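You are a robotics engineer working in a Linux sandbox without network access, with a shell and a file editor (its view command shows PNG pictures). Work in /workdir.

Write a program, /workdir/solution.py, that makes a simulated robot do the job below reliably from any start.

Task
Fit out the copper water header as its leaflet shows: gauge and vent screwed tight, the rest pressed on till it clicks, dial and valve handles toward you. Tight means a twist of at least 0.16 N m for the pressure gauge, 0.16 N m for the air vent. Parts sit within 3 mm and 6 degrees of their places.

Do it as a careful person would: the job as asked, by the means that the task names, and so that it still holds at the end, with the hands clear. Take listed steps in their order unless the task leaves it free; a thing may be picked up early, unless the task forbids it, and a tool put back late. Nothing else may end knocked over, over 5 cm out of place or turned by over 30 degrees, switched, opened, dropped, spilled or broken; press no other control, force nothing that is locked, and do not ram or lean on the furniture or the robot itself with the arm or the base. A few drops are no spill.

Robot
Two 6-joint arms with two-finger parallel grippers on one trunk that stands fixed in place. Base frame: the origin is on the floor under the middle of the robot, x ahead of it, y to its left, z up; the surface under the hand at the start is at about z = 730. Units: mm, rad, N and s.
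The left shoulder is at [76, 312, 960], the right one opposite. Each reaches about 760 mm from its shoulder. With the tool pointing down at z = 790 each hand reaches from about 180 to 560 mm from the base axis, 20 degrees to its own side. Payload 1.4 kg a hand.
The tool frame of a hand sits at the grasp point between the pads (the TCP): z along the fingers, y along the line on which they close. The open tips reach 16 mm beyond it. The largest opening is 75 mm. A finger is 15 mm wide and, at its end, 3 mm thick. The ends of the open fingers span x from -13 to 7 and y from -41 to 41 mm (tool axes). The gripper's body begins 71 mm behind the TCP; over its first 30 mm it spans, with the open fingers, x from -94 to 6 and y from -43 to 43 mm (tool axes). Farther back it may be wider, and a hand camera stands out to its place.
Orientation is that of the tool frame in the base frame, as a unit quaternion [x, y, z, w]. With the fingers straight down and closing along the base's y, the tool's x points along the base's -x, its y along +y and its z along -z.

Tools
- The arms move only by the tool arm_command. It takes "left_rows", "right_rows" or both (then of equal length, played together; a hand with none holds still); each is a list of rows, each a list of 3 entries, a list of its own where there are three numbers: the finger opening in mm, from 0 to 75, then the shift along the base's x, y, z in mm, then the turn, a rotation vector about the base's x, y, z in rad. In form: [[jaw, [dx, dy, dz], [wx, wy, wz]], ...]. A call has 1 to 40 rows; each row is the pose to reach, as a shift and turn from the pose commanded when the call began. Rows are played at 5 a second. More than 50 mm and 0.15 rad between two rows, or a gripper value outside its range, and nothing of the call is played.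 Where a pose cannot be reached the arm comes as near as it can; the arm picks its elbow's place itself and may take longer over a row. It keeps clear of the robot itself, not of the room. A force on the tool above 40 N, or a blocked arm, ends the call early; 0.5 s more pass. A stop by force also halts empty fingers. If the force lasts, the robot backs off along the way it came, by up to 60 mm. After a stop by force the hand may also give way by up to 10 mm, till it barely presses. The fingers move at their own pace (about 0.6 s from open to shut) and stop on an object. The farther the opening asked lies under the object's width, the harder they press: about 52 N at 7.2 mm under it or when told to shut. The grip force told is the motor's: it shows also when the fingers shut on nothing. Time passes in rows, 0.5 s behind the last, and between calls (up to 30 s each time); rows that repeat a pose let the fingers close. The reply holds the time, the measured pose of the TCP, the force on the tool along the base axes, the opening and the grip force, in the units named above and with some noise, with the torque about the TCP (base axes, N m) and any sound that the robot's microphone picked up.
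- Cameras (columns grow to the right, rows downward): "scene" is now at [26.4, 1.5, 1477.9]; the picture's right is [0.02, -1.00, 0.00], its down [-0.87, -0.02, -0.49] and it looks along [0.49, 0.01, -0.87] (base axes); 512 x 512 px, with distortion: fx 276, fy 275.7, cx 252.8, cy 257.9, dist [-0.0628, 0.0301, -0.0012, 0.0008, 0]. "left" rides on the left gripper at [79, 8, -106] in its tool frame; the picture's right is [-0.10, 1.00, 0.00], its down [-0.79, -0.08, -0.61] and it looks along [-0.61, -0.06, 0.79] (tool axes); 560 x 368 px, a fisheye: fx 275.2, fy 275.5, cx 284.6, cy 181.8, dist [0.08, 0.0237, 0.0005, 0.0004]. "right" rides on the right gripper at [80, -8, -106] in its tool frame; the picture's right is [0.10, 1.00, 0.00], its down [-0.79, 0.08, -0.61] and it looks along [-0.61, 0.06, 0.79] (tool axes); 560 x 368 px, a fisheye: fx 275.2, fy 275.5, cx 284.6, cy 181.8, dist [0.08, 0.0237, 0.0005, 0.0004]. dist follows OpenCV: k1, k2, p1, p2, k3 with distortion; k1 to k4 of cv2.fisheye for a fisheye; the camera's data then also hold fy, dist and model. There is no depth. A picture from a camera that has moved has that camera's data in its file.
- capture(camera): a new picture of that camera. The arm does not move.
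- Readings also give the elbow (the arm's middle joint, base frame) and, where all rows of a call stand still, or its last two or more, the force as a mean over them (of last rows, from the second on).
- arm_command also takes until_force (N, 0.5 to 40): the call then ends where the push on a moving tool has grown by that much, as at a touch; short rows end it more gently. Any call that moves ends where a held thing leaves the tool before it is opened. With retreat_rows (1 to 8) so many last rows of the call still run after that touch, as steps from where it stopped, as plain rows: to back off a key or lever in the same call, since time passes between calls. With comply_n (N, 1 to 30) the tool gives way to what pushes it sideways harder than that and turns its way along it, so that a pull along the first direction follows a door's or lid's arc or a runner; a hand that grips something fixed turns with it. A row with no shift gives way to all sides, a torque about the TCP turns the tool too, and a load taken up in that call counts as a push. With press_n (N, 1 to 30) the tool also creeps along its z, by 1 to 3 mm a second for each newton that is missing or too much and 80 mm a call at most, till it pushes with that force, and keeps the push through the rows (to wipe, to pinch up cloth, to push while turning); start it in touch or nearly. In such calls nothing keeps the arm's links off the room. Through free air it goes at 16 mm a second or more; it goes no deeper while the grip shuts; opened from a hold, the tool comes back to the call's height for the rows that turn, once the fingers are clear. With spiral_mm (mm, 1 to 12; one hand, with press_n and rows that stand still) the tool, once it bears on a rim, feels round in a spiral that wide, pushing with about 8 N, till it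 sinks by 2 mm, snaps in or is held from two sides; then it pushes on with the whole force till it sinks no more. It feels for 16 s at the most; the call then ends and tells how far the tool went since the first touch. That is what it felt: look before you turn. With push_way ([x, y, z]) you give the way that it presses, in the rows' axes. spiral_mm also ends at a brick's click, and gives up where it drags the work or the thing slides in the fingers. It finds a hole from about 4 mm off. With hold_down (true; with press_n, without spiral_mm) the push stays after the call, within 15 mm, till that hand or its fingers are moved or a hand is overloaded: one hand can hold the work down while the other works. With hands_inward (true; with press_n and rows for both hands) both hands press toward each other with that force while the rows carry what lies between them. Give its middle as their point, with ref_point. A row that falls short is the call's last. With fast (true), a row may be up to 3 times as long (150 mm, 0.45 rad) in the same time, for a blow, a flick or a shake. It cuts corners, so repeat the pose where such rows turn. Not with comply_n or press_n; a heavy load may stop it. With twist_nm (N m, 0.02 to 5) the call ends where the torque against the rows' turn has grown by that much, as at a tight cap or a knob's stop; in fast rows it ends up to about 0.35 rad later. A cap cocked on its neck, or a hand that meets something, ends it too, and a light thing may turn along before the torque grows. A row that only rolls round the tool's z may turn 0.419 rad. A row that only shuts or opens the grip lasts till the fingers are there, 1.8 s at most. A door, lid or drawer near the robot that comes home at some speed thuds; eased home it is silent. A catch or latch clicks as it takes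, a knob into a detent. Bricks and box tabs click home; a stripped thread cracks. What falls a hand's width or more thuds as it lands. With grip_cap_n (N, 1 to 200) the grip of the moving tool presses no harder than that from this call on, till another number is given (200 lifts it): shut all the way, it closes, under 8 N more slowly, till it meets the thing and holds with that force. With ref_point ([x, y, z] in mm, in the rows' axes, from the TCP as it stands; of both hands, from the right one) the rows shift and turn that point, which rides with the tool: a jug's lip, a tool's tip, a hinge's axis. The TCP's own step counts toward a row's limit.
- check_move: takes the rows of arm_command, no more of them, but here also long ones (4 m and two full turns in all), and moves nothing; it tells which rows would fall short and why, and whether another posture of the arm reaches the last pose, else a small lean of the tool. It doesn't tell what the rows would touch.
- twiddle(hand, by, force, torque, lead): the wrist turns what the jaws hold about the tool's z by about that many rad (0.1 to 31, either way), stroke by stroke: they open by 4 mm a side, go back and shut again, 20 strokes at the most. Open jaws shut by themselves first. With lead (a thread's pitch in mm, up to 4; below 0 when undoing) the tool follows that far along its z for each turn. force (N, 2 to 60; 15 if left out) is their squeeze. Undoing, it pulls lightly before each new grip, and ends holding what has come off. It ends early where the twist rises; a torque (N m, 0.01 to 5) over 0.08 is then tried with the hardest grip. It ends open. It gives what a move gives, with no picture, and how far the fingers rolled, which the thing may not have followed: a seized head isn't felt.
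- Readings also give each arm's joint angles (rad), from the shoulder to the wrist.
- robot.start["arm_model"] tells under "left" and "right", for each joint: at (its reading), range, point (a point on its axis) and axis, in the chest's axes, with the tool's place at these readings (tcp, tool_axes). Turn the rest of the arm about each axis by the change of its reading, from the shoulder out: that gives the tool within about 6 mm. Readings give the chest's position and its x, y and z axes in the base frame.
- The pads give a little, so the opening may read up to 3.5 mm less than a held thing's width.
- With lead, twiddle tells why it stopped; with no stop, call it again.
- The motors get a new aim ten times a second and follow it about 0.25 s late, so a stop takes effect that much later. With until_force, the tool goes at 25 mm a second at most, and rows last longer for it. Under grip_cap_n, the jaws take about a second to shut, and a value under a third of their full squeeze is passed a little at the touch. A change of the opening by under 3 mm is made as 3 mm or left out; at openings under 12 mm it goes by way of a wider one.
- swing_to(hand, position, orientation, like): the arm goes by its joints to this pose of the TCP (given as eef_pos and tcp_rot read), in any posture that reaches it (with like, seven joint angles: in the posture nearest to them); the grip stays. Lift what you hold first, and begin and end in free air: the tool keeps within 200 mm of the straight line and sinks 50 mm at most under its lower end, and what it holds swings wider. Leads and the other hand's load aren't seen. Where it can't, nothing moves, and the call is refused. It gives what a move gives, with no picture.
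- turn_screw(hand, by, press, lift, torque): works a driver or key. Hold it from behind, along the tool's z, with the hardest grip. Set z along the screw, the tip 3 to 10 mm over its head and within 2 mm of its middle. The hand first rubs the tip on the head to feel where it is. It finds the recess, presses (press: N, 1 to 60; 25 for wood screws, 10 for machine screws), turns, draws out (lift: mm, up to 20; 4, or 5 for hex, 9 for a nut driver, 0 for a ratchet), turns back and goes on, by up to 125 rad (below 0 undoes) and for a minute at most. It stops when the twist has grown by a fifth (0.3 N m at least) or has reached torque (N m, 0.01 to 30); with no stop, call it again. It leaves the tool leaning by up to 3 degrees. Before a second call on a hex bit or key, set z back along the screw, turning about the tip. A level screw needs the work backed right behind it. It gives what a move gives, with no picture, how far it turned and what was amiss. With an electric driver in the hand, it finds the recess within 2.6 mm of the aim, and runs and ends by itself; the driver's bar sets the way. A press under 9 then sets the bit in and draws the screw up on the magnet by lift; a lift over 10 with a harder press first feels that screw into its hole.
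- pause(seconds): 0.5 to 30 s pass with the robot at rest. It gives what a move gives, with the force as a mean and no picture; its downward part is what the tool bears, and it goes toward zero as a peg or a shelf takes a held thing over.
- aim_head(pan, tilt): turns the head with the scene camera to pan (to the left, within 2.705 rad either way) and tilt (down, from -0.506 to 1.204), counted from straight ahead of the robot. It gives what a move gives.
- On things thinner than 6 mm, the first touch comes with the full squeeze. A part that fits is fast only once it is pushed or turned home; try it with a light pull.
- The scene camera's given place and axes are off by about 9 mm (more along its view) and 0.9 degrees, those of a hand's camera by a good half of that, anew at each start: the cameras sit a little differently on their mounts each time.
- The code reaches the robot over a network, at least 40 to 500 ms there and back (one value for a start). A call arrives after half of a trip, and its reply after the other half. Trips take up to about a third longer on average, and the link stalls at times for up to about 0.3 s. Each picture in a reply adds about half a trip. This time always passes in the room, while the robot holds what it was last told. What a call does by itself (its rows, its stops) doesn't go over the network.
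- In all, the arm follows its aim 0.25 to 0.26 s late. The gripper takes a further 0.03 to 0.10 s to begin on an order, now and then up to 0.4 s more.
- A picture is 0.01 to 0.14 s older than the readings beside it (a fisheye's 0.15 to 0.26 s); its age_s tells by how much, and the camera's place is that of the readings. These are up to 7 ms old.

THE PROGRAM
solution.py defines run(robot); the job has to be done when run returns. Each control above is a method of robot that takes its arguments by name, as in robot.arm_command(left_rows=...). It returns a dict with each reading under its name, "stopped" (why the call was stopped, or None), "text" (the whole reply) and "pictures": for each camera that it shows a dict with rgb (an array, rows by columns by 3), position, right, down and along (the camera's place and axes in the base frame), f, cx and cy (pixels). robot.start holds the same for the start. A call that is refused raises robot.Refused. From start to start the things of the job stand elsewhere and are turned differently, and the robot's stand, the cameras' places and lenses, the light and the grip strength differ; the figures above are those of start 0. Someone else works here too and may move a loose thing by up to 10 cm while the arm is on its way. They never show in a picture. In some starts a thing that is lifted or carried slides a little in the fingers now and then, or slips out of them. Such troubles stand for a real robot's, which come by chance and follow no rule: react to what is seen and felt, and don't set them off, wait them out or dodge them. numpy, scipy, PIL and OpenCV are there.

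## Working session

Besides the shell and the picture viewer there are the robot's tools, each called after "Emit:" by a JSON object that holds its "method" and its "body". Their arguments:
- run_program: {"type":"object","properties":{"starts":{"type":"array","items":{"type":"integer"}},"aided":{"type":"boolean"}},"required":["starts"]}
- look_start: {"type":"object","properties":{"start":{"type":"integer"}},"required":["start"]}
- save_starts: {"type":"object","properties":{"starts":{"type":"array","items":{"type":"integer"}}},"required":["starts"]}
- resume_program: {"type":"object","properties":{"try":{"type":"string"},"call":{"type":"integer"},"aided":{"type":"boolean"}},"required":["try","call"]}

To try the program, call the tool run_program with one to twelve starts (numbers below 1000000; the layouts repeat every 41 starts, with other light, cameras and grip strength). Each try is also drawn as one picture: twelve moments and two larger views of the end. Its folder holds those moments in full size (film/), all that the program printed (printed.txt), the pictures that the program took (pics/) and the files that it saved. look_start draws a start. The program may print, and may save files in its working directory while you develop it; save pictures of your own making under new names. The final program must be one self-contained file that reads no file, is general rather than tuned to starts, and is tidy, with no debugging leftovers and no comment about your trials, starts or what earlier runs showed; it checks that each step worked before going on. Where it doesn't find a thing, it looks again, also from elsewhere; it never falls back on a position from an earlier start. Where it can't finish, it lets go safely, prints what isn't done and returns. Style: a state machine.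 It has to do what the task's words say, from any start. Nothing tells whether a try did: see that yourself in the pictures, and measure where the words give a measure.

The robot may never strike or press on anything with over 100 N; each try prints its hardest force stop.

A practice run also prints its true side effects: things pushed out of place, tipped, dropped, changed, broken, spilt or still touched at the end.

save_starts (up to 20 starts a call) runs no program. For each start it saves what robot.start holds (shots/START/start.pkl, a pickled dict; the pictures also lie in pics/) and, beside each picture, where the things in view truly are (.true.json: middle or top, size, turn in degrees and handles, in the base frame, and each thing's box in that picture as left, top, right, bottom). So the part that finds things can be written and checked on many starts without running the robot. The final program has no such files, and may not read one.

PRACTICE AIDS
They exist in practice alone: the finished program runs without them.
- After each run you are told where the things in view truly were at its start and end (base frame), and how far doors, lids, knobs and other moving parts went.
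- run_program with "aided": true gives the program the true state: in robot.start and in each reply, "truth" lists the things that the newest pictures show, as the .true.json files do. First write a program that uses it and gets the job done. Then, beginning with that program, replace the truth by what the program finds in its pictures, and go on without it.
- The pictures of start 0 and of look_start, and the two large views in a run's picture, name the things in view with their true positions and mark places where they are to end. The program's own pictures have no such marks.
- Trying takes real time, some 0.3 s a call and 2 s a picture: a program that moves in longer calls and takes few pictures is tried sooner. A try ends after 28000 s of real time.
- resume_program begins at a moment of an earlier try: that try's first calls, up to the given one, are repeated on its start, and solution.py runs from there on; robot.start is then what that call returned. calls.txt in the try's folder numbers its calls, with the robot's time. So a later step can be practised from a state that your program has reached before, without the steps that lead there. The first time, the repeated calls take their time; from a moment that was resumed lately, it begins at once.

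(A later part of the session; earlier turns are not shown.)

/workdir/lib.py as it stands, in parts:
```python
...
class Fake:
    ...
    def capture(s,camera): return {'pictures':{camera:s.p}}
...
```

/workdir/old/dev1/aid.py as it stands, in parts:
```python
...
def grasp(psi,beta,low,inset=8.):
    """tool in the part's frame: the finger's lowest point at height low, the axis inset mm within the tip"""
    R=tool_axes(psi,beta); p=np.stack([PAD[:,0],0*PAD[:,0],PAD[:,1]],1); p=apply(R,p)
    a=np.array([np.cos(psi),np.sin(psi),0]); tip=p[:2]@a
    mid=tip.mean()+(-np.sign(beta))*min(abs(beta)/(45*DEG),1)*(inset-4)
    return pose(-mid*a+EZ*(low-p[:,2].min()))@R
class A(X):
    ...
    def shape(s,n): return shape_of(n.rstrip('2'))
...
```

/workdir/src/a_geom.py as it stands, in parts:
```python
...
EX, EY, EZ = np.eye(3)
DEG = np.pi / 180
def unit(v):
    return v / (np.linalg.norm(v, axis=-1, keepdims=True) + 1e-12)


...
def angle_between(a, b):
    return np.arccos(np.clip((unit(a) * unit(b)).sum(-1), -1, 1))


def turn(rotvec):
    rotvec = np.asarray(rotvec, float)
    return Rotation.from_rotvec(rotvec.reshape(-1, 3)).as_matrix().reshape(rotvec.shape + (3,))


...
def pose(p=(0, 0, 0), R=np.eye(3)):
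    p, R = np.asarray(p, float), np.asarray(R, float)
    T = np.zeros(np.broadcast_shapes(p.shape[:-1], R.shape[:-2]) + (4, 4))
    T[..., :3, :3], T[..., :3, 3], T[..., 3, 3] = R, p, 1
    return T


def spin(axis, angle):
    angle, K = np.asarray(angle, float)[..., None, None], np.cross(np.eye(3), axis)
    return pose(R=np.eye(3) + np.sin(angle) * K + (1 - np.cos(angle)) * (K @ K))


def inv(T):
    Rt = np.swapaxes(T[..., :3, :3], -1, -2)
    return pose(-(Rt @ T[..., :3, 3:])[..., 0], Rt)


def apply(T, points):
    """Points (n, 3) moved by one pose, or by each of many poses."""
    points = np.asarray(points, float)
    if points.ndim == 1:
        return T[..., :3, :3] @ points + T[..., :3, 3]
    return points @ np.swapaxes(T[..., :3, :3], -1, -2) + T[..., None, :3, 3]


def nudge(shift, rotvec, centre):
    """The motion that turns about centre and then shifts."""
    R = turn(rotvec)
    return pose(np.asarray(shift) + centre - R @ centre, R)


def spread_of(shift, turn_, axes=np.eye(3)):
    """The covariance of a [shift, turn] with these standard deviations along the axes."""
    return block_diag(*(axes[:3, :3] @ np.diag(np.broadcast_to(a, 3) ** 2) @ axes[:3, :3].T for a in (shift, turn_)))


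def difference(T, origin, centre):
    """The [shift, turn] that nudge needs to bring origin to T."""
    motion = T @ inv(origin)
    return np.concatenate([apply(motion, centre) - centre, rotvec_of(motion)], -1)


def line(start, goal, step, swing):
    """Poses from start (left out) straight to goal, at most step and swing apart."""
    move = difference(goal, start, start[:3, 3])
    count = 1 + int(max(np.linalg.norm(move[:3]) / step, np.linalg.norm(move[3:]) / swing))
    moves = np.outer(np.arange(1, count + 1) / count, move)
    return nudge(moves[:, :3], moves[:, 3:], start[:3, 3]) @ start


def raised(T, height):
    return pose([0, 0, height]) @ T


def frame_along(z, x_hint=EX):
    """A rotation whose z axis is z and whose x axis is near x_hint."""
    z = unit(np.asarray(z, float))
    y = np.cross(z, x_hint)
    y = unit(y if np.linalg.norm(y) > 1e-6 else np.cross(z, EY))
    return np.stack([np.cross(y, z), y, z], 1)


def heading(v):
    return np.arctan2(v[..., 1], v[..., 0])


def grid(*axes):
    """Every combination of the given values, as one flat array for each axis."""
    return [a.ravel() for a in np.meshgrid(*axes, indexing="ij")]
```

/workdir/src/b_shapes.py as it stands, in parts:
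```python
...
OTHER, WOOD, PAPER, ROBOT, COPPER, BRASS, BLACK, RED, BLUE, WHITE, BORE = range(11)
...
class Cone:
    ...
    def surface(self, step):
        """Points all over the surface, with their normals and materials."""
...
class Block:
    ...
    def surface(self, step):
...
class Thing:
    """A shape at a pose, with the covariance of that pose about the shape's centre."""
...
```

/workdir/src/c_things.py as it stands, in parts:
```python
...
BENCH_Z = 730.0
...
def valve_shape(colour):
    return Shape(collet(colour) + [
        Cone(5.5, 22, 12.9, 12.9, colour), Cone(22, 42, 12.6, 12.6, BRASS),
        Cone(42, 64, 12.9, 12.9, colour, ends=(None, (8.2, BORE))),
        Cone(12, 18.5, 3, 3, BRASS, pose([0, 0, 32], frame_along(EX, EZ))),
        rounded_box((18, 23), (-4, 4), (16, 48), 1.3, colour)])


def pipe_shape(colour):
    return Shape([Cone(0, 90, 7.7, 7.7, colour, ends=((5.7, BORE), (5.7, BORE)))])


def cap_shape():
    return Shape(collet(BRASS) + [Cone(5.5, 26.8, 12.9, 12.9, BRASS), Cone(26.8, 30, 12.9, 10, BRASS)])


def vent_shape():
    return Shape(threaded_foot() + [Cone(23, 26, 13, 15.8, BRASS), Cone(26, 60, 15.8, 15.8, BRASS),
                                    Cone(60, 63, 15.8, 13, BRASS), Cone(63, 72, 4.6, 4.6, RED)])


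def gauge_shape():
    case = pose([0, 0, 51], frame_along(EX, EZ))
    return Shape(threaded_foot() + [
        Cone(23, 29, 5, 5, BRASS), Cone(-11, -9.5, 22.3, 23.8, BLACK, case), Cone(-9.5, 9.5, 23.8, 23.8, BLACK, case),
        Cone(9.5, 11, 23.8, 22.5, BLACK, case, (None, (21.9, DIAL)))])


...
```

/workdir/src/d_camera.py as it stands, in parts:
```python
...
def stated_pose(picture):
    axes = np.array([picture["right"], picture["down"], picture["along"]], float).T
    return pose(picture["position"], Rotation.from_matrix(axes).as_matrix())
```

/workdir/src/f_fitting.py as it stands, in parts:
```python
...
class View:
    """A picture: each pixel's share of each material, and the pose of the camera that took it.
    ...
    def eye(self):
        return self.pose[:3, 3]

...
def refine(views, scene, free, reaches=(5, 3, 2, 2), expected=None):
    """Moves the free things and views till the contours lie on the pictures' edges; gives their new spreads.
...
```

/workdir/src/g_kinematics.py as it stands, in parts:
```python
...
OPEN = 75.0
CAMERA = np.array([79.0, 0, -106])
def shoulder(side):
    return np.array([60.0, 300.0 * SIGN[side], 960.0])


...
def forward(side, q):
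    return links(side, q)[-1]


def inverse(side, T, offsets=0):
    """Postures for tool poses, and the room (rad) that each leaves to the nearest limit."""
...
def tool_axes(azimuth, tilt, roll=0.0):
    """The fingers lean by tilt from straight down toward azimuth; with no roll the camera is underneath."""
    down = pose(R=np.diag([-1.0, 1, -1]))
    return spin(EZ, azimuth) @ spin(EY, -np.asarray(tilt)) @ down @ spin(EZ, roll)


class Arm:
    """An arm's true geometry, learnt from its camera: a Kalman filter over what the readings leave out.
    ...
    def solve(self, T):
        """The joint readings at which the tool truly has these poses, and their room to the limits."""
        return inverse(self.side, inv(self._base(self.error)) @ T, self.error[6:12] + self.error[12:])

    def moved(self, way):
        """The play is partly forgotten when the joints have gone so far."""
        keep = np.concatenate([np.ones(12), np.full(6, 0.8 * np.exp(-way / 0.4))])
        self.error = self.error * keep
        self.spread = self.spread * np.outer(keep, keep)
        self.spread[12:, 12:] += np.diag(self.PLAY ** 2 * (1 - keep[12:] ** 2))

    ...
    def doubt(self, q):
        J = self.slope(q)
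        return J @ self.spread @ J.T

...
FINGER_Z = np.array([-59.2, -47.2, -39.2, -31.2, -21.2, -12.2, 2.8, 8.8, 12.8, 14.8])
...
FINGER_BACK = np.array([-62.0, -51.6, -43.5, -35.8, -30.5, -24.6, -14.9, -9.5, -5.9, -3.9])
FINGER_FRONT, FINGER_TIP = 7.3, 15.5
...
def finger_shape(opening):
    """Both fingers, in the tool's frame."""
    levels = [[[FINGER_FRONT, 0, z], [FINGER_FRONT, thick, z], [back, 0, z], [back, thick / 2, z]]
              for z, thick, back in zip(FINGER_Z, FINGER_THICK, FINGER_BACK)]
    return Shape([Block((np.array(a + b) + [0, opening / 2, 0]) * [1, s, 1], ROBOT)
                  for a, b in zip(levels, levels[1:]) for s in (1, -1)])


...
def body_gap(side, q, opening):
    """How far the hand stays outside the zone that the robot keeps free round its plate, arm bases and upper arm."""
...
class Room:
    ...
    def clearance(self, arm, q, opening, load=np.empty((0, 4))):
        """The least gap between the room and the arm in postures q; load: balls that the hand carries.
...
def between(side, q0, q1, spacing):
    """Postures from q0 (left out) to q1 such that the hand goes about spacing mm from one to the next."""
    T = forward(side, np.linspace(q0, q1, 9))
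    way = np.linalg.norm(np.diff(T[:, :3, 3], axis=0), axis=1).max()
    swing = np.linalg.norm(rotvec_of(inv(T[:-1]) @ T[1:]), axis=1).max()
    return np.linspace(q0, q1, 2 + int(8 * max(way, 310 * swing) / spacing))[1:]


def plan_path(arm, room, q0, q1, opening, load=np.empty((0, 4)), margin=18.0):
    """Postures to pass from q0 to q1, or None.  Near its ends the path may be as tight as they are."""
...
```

```bash
cd /workdir; cat > src/h_grasps.py <<'E'
# --------------------------------------------------------------------------
# Grasps, and the hand-overs by way of the bench that bring a part to its place.
# --------------------------------------------------------------------------

def circle(count):
    return np.arange(count) * 2 * np.pi / count


def lying(height, roll=0.0):
    """A part on its side, with its axis along x at this height."""
    return pose([0, 0, height]) @ spin(EY, np.pi / 2) @ spin(EZ, roll)


class Kind:
    """A kind of part: its shape, how it rests, and the tool's poses in its frame that hold it.

    A hold is (frame, azimuths, width, pad): the pad's point (x, z) goes to the frame's origin, and the
    fingers close across the frame's z.  Plain holds serve for all; makeshifts only fetch a part.
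    The entry is how far above its place the part first meets what takes it."""

    def __init__(self, name, shape, length, entry, rests, holds, makeshifts):
        self.name, self.shape, self.entry = name, shape, entry
        self.threaded, self.round = name in ("vent", "gauge"), name in ("vent", "cap", "pipe")
        self.twins = spin(EZ, circle(32 if self.round else 1))
        self.middle = np.array([0, 0, length / 2])
        self.rests = np.array([pose(-apply(T, self.middle) * [1, 1, 0]) @ T for T in [np.eye(4)] + rests])
        points, found = shape.surface(1.5)[0].astype(np.float32), []
        for plain, group in ((True, holds), (False, makeshifts)):
            for frame, azimuths, width, (x, z) in group:
                for G in frame @ tool_axes(*grid(azimuths, circle(48 if plain else 96))) @ pose([-x, 0, -z]):
                    contact = self._contact(apply(inv(G).astype(np.float32), points), width)
                    if contact > (10 if plain else 6):
                        found.append((G, width, plain, 4 / contact + (0 if plain else 1 + max(z - 9, 0) / 2)))
        self.grasps, self.widths, self.plain, self.flaws = map(np.array, zip(*found))

    @staticmethod
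    def _contact(points, width):
        """The length along which the pads bear on the part, or 0 if anything else is in their way."""
        x, y, z = points[:, 0], np.abs(points[:, 1]), points[:, 2]
        inset = np.minimum(np.minimum(FINGER_TIP - z, FINGER_FRONT - x), x - np.interp(z, FINGER_Z, FINGER_BACK))
        bearing = points[(inset > 0) & (y > width / 2 - 1.5) & (z > -12)]
        if len(bearing) < 6 or z.min() < -54 or (y[inset > -2] > width / 2 + 0.5).any():
            return 0.0
        return np.hypot(np.ptp(bearing[:, 0]), np.ptp(bearing[:, 2]))

    def load(self, grasp):
        """Balls in the tool's frame that cover the part."""
        points = apply(inv(grasp), self.shape.surface(8)[0])
        return np.column_stack([points, np.full(len(points), 0.5)])

    def awkwardness(self, grasps):
        """What it costs to set the part on with these grasps: the hand is to be steep and to see its lower end."""
        lean = angle_between(grasps[:, :3, 2], -EZ)
        sight = angle_between(apply(grasps, CAMERA) - self.middle, EZ)
        costs = lean ** 2 / 2 + 6 * (lean > 49 * DEG) + 2.5 * np.maximum(45 * DEG - sight, 0)
        return np.where((sight > 24 * DEG) & (lean < 80 * DEG), costs, np.inf)

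    def turned(self, rest, count):
        """A rest in so many headings, or in one if they are all alike."""
        return spin(EZ, circle(1 if self.round and abs(rest[2, 2]) > 0.9 else count)) @ rest


@lru_cache(None)
def kind_of(name):
    def at(height, axis=EZ):
        return pose([0, 0, height], frame_along(axis, EZ if axis is EX else EX))

    def inverted(length):
        return pose([0, 0, length]) @ spin(EY, np.pi)

    deep, tip, shallow, edge = (-2.0, -2.0), (1.7, 8.5), (1.7, 10.5), (1.7, 12.0)
    one = [0.0]
    if name == "valve":
        ends = pose([0, 0, 32]) @ spin(EX, np.pi / 2)
        return Kind(name, valve_shape(RED), 64, 21, [lying(13, 67.5 * DEG), lying(13, -67.5 * DEG), inverted(64)],
                    [(at(5), circle(16), 26, tip), (at(58.5), circle(16), 26, tip), (at(55), circle(16), 26, deep)],
                    [(at(z), circle(32), 26, pad) for z in (4, 60) for pad in (shallow, edge)]
                    + [(ends, one, 64, pad) for pad in (tip, (1.7, 14.0), (1.7, 18.0))])
    if name == "cap":
        return Kind(name, cap_shape(), 30, 21, [lying(13), inverted(30)], [(at(z), one, 26, tip) for z in (15, 19)],
                    [(at(z), one, 26, pad) for z in (15, 24) for pad in (tip, edge)])
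    if name == "pipe":
        return Kind(name, pipe_shape(RED), 90, 22, [lying(7.7)],
                    [(at(z), one, 15.5, pad) for z in (60, 76) for pad in (shallow, deep)],
                    [(at(z), one, 15.5, edge) for z in (15, 45, 75)])
    if name == "vent":
        return Kind(name, vent_shape(), 72, 10, [lying(16)], [(at(46), one, 31.8, pad) for pad in ((1.7, 6.0), deep)],
                    [(at(z), one, 31.8, pad) for z in (33, 54) for pad in (tip, shallow)]
                    + [(at(z), one, 20.5, pad) for z in (10, 14) for pad in (tip, shallow)])
    case, faces = pose([0, 0, 51], frame_along(EX, EZ)), [np.pi / 2, -np.pi / 2]
    return Kind(name, gauge_shape(), 75, 10, [lying(11), lying(11, np.pi)],
                [(at(51), [0, np.pi], 47.8, pad) for pad in (shallow, (0.0, 5.0))] + [(at(57), faces, 22, (0.0, 2.0))],
                [(case, circle(32), 47.8, pad) for pad in (shallow, (1.7, 15.0), (1.7, 19.0))]
                + [(at(51), faces, 22, (1.7, z)) for z in (10, 25)]
                + [(at(z), circle(16), 20.5, pad) for z in (11, 16) for pad in (tip, shallow)])


def jaw_for(width, snug=False):
    """The opening with which the fingers pass over a part."""
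    return min(width + (7 if snug else 13), OPEN)


def tool_costs(arm, room, T, jaw, lift=30, slack=0.0):
    """What it costs to stand at the tool poses T and to rise from them by lift; inf where it can't be done."""
    costs = np.full(len(T), np.inf)
    lowest = apply(T, [[85, 0, -116], [-78, 0, -80]])[..., 2].min(-1)
    k = np.flatnonzero((T[:, 2, 2] < 0.2 + slack / 20) & (np.abs(T[:, 2, 1]) < 0.6) & (lowest > BENCH_Z + 23 - slack))
    (q, ok), (high, ok_high) = arm.solve(T[k]), arm.solve(raised(T[k], lift))
    ok = np.minimum(ok, ok_high) + slack / 100
    good = (ok > 0.025) & (np.abs(q - high).max(-1) < 1)
    k, q, high, ok = k[good], q[good], high[good], ok[good]
    for some in np.array_split(np.arange(len(k)), len(k) // 1500 + 1) if len(k) else ():
        gap = room.clearance(arm, q[some], jaw) + slack
        near = (gap > 0.5) & (T[k[some], 0, 3] < 400)
        gap[near] = np.minimum(gap[near], 10 * (body_gap(arm.side, high[some[near]], jaw) + slack))
        costs[k[some]] = np.where(gap > 0.5, 4 / (np.abs(gap) + 0.5) + 0.05 / ok[some], np.inf)
    return costs + 4 * np.abs(T[:, 2, 1])


def hold_costs(arm, room, kind, poses, grasps, jaws, lift=30, slack=0.0):
    """For the part at each pose and each grasp: the cost, and the tool's pose (a round part offers many)."""
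    T = (poses[:, None] @ kind.twins)[:, :, None] @ grasps
    costs = np.full(T.shape[:3], np.inf)
    for jaw in set(jaws):
        k = jaws == jaw
        costs[:, :, k] = tool_costs(arm, room, T[:, :, k].reshape(-1, 4, 4), jaw, lift, slack).reshape(-1, T.shape[1], k.sum())
    best = costs.argmin(1)
    return costs.min(1), np.take_along_axis(T, best[:, None, :, None, None], 1)[:, 0]


def kind_costs(arm, room, kind, poses, chosen, lift=30, snug=False):
    """hold_costs for some of the kind's own grasps, with their flaws."""
    jaws = np.array([jaw_for(width, snug) for width in kind.widths[chosen]])
    costs, tools = hold_costs(arm, room, kind, poses, kind.grasps[chosen], jaws, lift)
    return costs + kind.flaws[chosen] + 2 * snug, tools


class Route:
    """The carries that bring a part to its place, by way of rests on the bench where need be.

    With no place to go to yet (an errand), the part has to be put down on a steady rest."""

    def __init__(self, arms, room, kind, place, spots, errand=False):
        self.arms, self.room, self.kind, self.place, self.spots, self.errand = arms, room, kind, place, spots, errand
        rests = np.vstack([kind.turned(rest, 16) for rest in kind.rests if rest[2, 2] > -0.9])
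        self.rests = (pose(spots)[:, None] @ rests).reshape(-1, 4, 4)
        upright = self.rests[:, 2, 2] > 0.9
        self.tolls = 1.5 + 1.0 * (kind.round & ~upright)
        self.shaky = upright & (kind.name not in ("valve", "cap"))
        self.table = {side: np.full((len(self.rests), len(kind.grasps)), np.nan, np.float32) for side in arms}
        awkward = np.where(kind.plain, kind.awkwardness(kind.grasps), np.inf)
        usable, self.finals, self.levels = np.isfinite(awkward), {}, []
        for side, arm in arms.items():
            self.finals[side] = awkward.copy()
            self.finals[side][usable] += kind_costs(arm, room, kind, place[None], usable, kind.entry + 24)[0][0]

    def _costs(self, side, rows, columns):
        """The table of each rest's cost for each grasp, worked out as far as it is asked for."""
        rows, columns, table = np.flatnonzero(rows), np.flatnonzero(columns), self.table[side]
        unknown = np.isnan(table[np.ix_(rows, columns)])
        rows, columns = rows[unknown.any(1)], columns[unknown.any(0)]
        count = min(len(rows), len(rows) * len(columns) * len(self.kind.twins) // 40000 + 1)
        for some in np.array_split(rows, count) if len(rows) else ():
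            table[np.ix_(some, columns)] = kind_costs(self.arms[side], self.room, self.kind, self.rests[some], columns)[0]
        return np.nan_to_num(table, nan=np.inf, posinf=np.inf)

    def _remaining(self, depth):
        """For each rest, the cost of going on from it with at most so many more put-downs."""
        while len(self.levels) <= depth:
            ahead = dict(self.finals)
            for side in self.arms if self.levels else ():
                onward = self._costs(side, np.isfinite(self.levels[-1]), self.kind.plain) + self.levels[-1][:, None]
                ahead[side] = np.minimum(ahead[side], onward.min(0))
            self.levels.append(self.tolls + np.min(
                [(self._costs(s, self.tolls > 0, np.isfinite(ahead[s])) + ahead[s]).min(1) for s in self.arms], 0))
        return np.where(self.errand & self.shaky, np.inf, self.levels[depth])

    def first(self, picks):
        """Given each arm's cost of each grasp: the best route's cost, and the arm and grasp that begin it."""
        totals = {side: picks[side] + (np.inf if self.errand else self.finals[side]) for side in self.arms}
        for depth in range(3 if len(self.rests) else 0):
            if min(t.min() for t in totals.values()) < (5, 9, np.inf)[depth]:
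                break
            left = self._remaining(depth)
            for side in self.arms:
                onward = self._costs(side, np.isfinite(left), np.isfinite(picks[side])) + left[:, None]
                totals[side] = np.minimum(totals[side], picks[side] + onward.min(0))
        side = min(totals, key=lambda s: totals[s].min())
        return totals[side].min(), side, totals[side].argmin()

    def goal(self, side, grasp, jaw, may_set_on):
        """Where the part, as it is held now, goes next: its pose there, and whether that is its place."""
        def costs_at(poses, lift=30):
            costs, tools = hold_costs(self.arms[side], self.room, self.kind, poses, grasp[None], np.array([jaw]), lift, 2)
            return costs[:, 0], tools[:, 0] @ inv(grasp)

        options = []
        if may_set_on and not self.errand:
            costs, poses = costs_at(self.place[None], self.kind.entry + 24)
            options.append((costs[0] + self.kind.awkwardness(grasp[None])[0], poses[0], True))
        if len(self.rests) and (self.levels or not options or not np.isfinite(options[0][0])):
            costs, poses = costs_at(self.rests)
            costs = costs + np.minimum(self._remaining(max(len(self.levels) - 1, 0)), 30 + 9 * self.shaky)
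            options.append((costs.min(), poses[costs.argmin()], False))
            # If it fits no rest, it is laid down as flat as the hand can bring it.
            T = tool_axes(*grid(circle(12), np.arange(-30, 91, 15) * DEG)) @ inv(grasp)
            T = pose(-apply(T, self.kind.middle) * [1, 1, 0]) @ T
            T = pose(np.outer(-apply(T, self.kind.shape.surface(4)[0])[..., 2].min(1), EZ)) @ T
            T = (pose(self.spots)[:, None] @ T).reshape(-1, 4, 4)
            costs = tool_costs(self.arms[side], self.room, T @ grasp, jaw) + 40 + (apply(T, self.kind.middle)[:, 2] - BENCH_Z)
            options.append((costs.min(), T[costs.argmin()], False))
        cost, goal, final = min(options, key=lambda option: option[0], default=(np.inf, None, False))
        return (goal, final) if np.isfinite(cost) else (None, False)


def turning_tool(centre, azimuth, lean):
    """The tool with which a threaded part is turned, its pads at centre."""
    return pose(centre) @ tool_axes(azimuth, lean) @ pose([0, 0, -2])


def stroke_range(arm, room, centre, jaw):
    """The cost, the tool's lean and its first and last azimuth for the best clockwise strokes round an upright axis."""
    azimuths, best = heading(centre - shoulder(arm.side)) + np.arange(120, -121, -4) * DEG, (np.inf, 0, 0, 0)
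    for lean in np.arange(0, 57, 7) * DEG:
        q, ok = arm.solve(turning_tool(centre, azimuths, lean))
        ok = np.minimum(ok, arm.solve(turning_tool(centre + 8 * EZ, azimuths, lean))[1])
        good = np.concatenate([[0], (ok > 0.06) & (room.clearance(arm, q, jaw) > 4), [0]])
        for first, end in np.flatnonzero(np.diff(good)).reshape(-1, 2):
            span = azimuths[first] - azimuths[end - 1]
            if span > 91 * DEG:
                wanted = (184 if span > 183 * DEG else 92) * DEG
                middle = (azimuths[first] + azimuths[end - 1]) / 2
                best = min(best, (np.pi / wanted + 3 * lean - 0.3 * span, lean, middle + wanted / 2, middle - wanted / 2))
    return best
E
cat > src/i_hands.py <<'E'
# --------------------------------------------------------------------------
# A hand: its moves, its grip and its camera.
# --------------------------------------------------------------------------

PARKED = np.array([-1.65, -0.1, 1.75, 1.3, np.pi / 2, 0.0])
NO_LOAD = np.empty((0, 4))


class Trouble(Exception):
    """A step didn't work out; the text tells how."""


class Hand:
    """Poses here are true ones, as far as the arm's geometry is known, unless they are called readings."""

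    def __init__(self, robot, side):
        self.robot, self.side, self.arm = robot, side, Arm(side)
        self.q = self.part = self.grasp = None
        self.clicked = False
        self.read(robot.start)
        self.aim, self.jaw = self.reading, min(self.width, OPEN)
        mount = inv(self.reading) @ stated_pose(robot.start["pictures"][side])
        self.fingers = Thing(finger_shape(self.width), inv(mount), spread_of(4.5, 0.4 * DEG))

    def read(self, reply):
        side, before = self.side, self.q
        axes = forward(side, np.delete(reply[side + "_joint angles"], 2))[:3, :3]
        self.reading = pose(reply[side + "_eef_pos"], axes)
        self.q = inverse(side, self.reading)[0]
        self.width = reply[side + "_grip_width"]
        self.force, self.moment = np.array(reply[side + "_force"]), np.array(reply[side + "_moment"])
        self.clicked |= any(sound in str(reply.get("heard")) for sound in ("snap", "click"))
        if before is not None:
            self.arm.moved(np.abs(self.q - before).max())

    @property
    def tool(self):
        return self.arm.tool(self.q)

    @property
    def mount(self):
        return inv(self.fingers.pose)

    @property
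    def load(self):
        return self.part.kind.load(self.grasp) if self.part else NO_LOAD

    def play(self, readings, **options):
        """Sends the tool through these pose readings; tells whether it got to the last one without a stop."""
        readings = np.vstack([line(a, b, 46, 0.14) for a, b in zip([self.aim, *readings], readings)])
        while len(readings):
            moves = difference(readings[:40], self.aim, self.aim[:3, 3])
            count = max(1, int(np.cumprod(np.linalg.norm(moves[:, 3:], axis=1) < 2.6).sum()))
            rows = [[float(self.jaw), m[:3].tolist(), m[3:].tolist()] for m in moves[:count]]
            reply = self.robot.arm_command(**{self.side + "_rows": rows}, **options)
            self.read(reply)
            stopped = reply["stopped"] or any("out of reach" in key for key in reply)
            self.aim, readings = self.reading if stopped else readings[count - 1], readings[count:]
            if self.part and self.jaw == 0 and self.width < 6:
                raise Trouble("the %s slipped out of the fingers" % self.part.name)
            if stopped:
                return False
        return True

    def push(self, move, centre=None):
        """Moves the aim by a [shift, turn], wherever the tool has got to."""
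        centre = self.aim[:3, 3] if centre is None else centre + self.reading[:3, 3] - self.tool[:3, 3]
        return self.play(np.array([nudge(move[:3], move[3:], centre) @ self.aim] * 2))

    def relax(self):
        self.play(np.array([*line(self.aim, self.reading, 8, 0.05), self.reading]))

    def readings_for(self, poses):
        q, room = self.arm.solve(poses)
        if room.min() < -0.01:
            raise Trouble("a pose is out of the %s arm's reach" % self.side)
        return forward(self.side, q)

    def glide(self, goal, step=12.0):
        """Goes straight to a pose, so many mm a row; the aim keeps its lead over the friction."""
        readings = self.readings_for(np.array([*line(self.tool, goal, step, step / 200), goal]))
        lead = difference(self.aim, self.reading, self.reading[:3, 3])
        readings[:, :3, 3] += np.clip(lead[:3], -4, 4)
        readings[:, :3, :3] = turn(np.clip(lead[3:], -0.02, 0.02)) @ readings[:, :3, :3]
        if not self.play(readings):
            raise Trouble("the %s hand was stopped" % self.side)

    def settle(self, goal, tolerance=0.5):
        """Pulls the aim past the joints' friction till the readings put the tool at the goal."""
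        for _ in range(4):
            move = difference(goal, self.tool, self.tool[:3, 3])
            lead = np.linalg.norm(self.aim[:3, 3] + move[:3] - self.reading[:3, 3])
            if np.linalg.norm(move[:3]) < tolerance or lead > 7:
                break
            self.push(move)

    def sink(self, steps):
        """Lowers the aim by these steps, and holds the tool on its plumb line meanwhile."""
        start = self.tool
        for step in steps:
            drift = difference(start, self.tool, self.tool[:3, 3])
            if not self.push(np.array([*np.clip(0.8 * drift[:2], -1.2, 1.2), -step, *(0.5 * drift[3:])])):
                raise Trouble("the %s hand was stopped" % self.side)

    def travel(self, room, goal, jaw=None):
        """Goes to a posture, or a pose, by a free way, and sets the opening on it."""
        q = goal if goal.ndim == 1 else inverse(self.side, self.readings_for(goal))[0]
        jaw = self.jaw if jaw is None else jaw
        opening = self.width if self.part else max(jaw, self.jaw)
        for margin in (18, 9, 4):
            corners = plan_path(self.arm, room, self.q, q, opening, self.load, margin)
            if corners:
                break
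        else:
            raise Trouble("no free way was found for the %s arm" % self.side)
        legs = [between(self.side, a, b, 36) for a, b in zip([self.q] + corners, corners)]
        self.jaw = jaw
        if not self.play(forward(self.side, np.vstack(legs + [q] * 2))):
            raise Trouble("the %s arm was stopped on its way" % self.side)

    def way_out(self, room, start, jaw):
        """The best straight way, up to 45 mm long, on which the open fingers leave a pose or come to it."""
        back, steps = -start[:3, 2], np.array([7, 15, 28, 45])
        ways = unit(np.array([back + EZ, back, EZ, back + start[:3, 0], EZ + start[:3, 0] / 2, EZ - start[:3, 0] / 2]))
        q, ok = self.arm.solve(pose(ways[:, None] * steps[:, None]) @ start)
        gaps = np.minimum.accumulate(np.where(ok > 0.01, room.clearance(self.arm, q, jaw), -99), 1)[:, 2:]
        way, length = np.unravel_index(np.argmax(np.minimum(gaps, 3) + [0, 1.5]), gaps.shape)
        return ways[way] * steps[2 + length], gaps[way, length]

    def grip(self, jaw):
        self.jaw = jaw
        self.play(np.array([self.aim] * 2))

    def view(self):
        """A new picture at the pose that the readings give it; open fingers tell how the camera sits."""
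        view = View(self.robot.capture(camera=self.side)["pictures"][self.side], np.eye(4))
        fingers = self.fingers
        fingers.shape = finger_shape(round(self.width, 1))
        if not self.part and self.width > 55 and fingers.spread[0, 0] > 0.02:
            reaches = (24, 16, 10, 6, 3, 2, 2) if fingers.spread[0, 0] > 4 else (3, 2)
            fingers.spread = refine([view], [fingers], [fingers], reaches)[0] + spread_of(0.1, 0.03 * DEG)
        view.pose, view.spread, view.pivot = self.tool @ self.mount, self.arm.doubt(self.q), fingers.pose[:3, 3]
        view.riders = [Thing(fingers.shape, fingers.pose)]
        if self.part:
            view.riders.append(Thing(self.part.shape, fingers.pose @ inv(self.grasp)))
        return view
E
```

```text
(no output)
```

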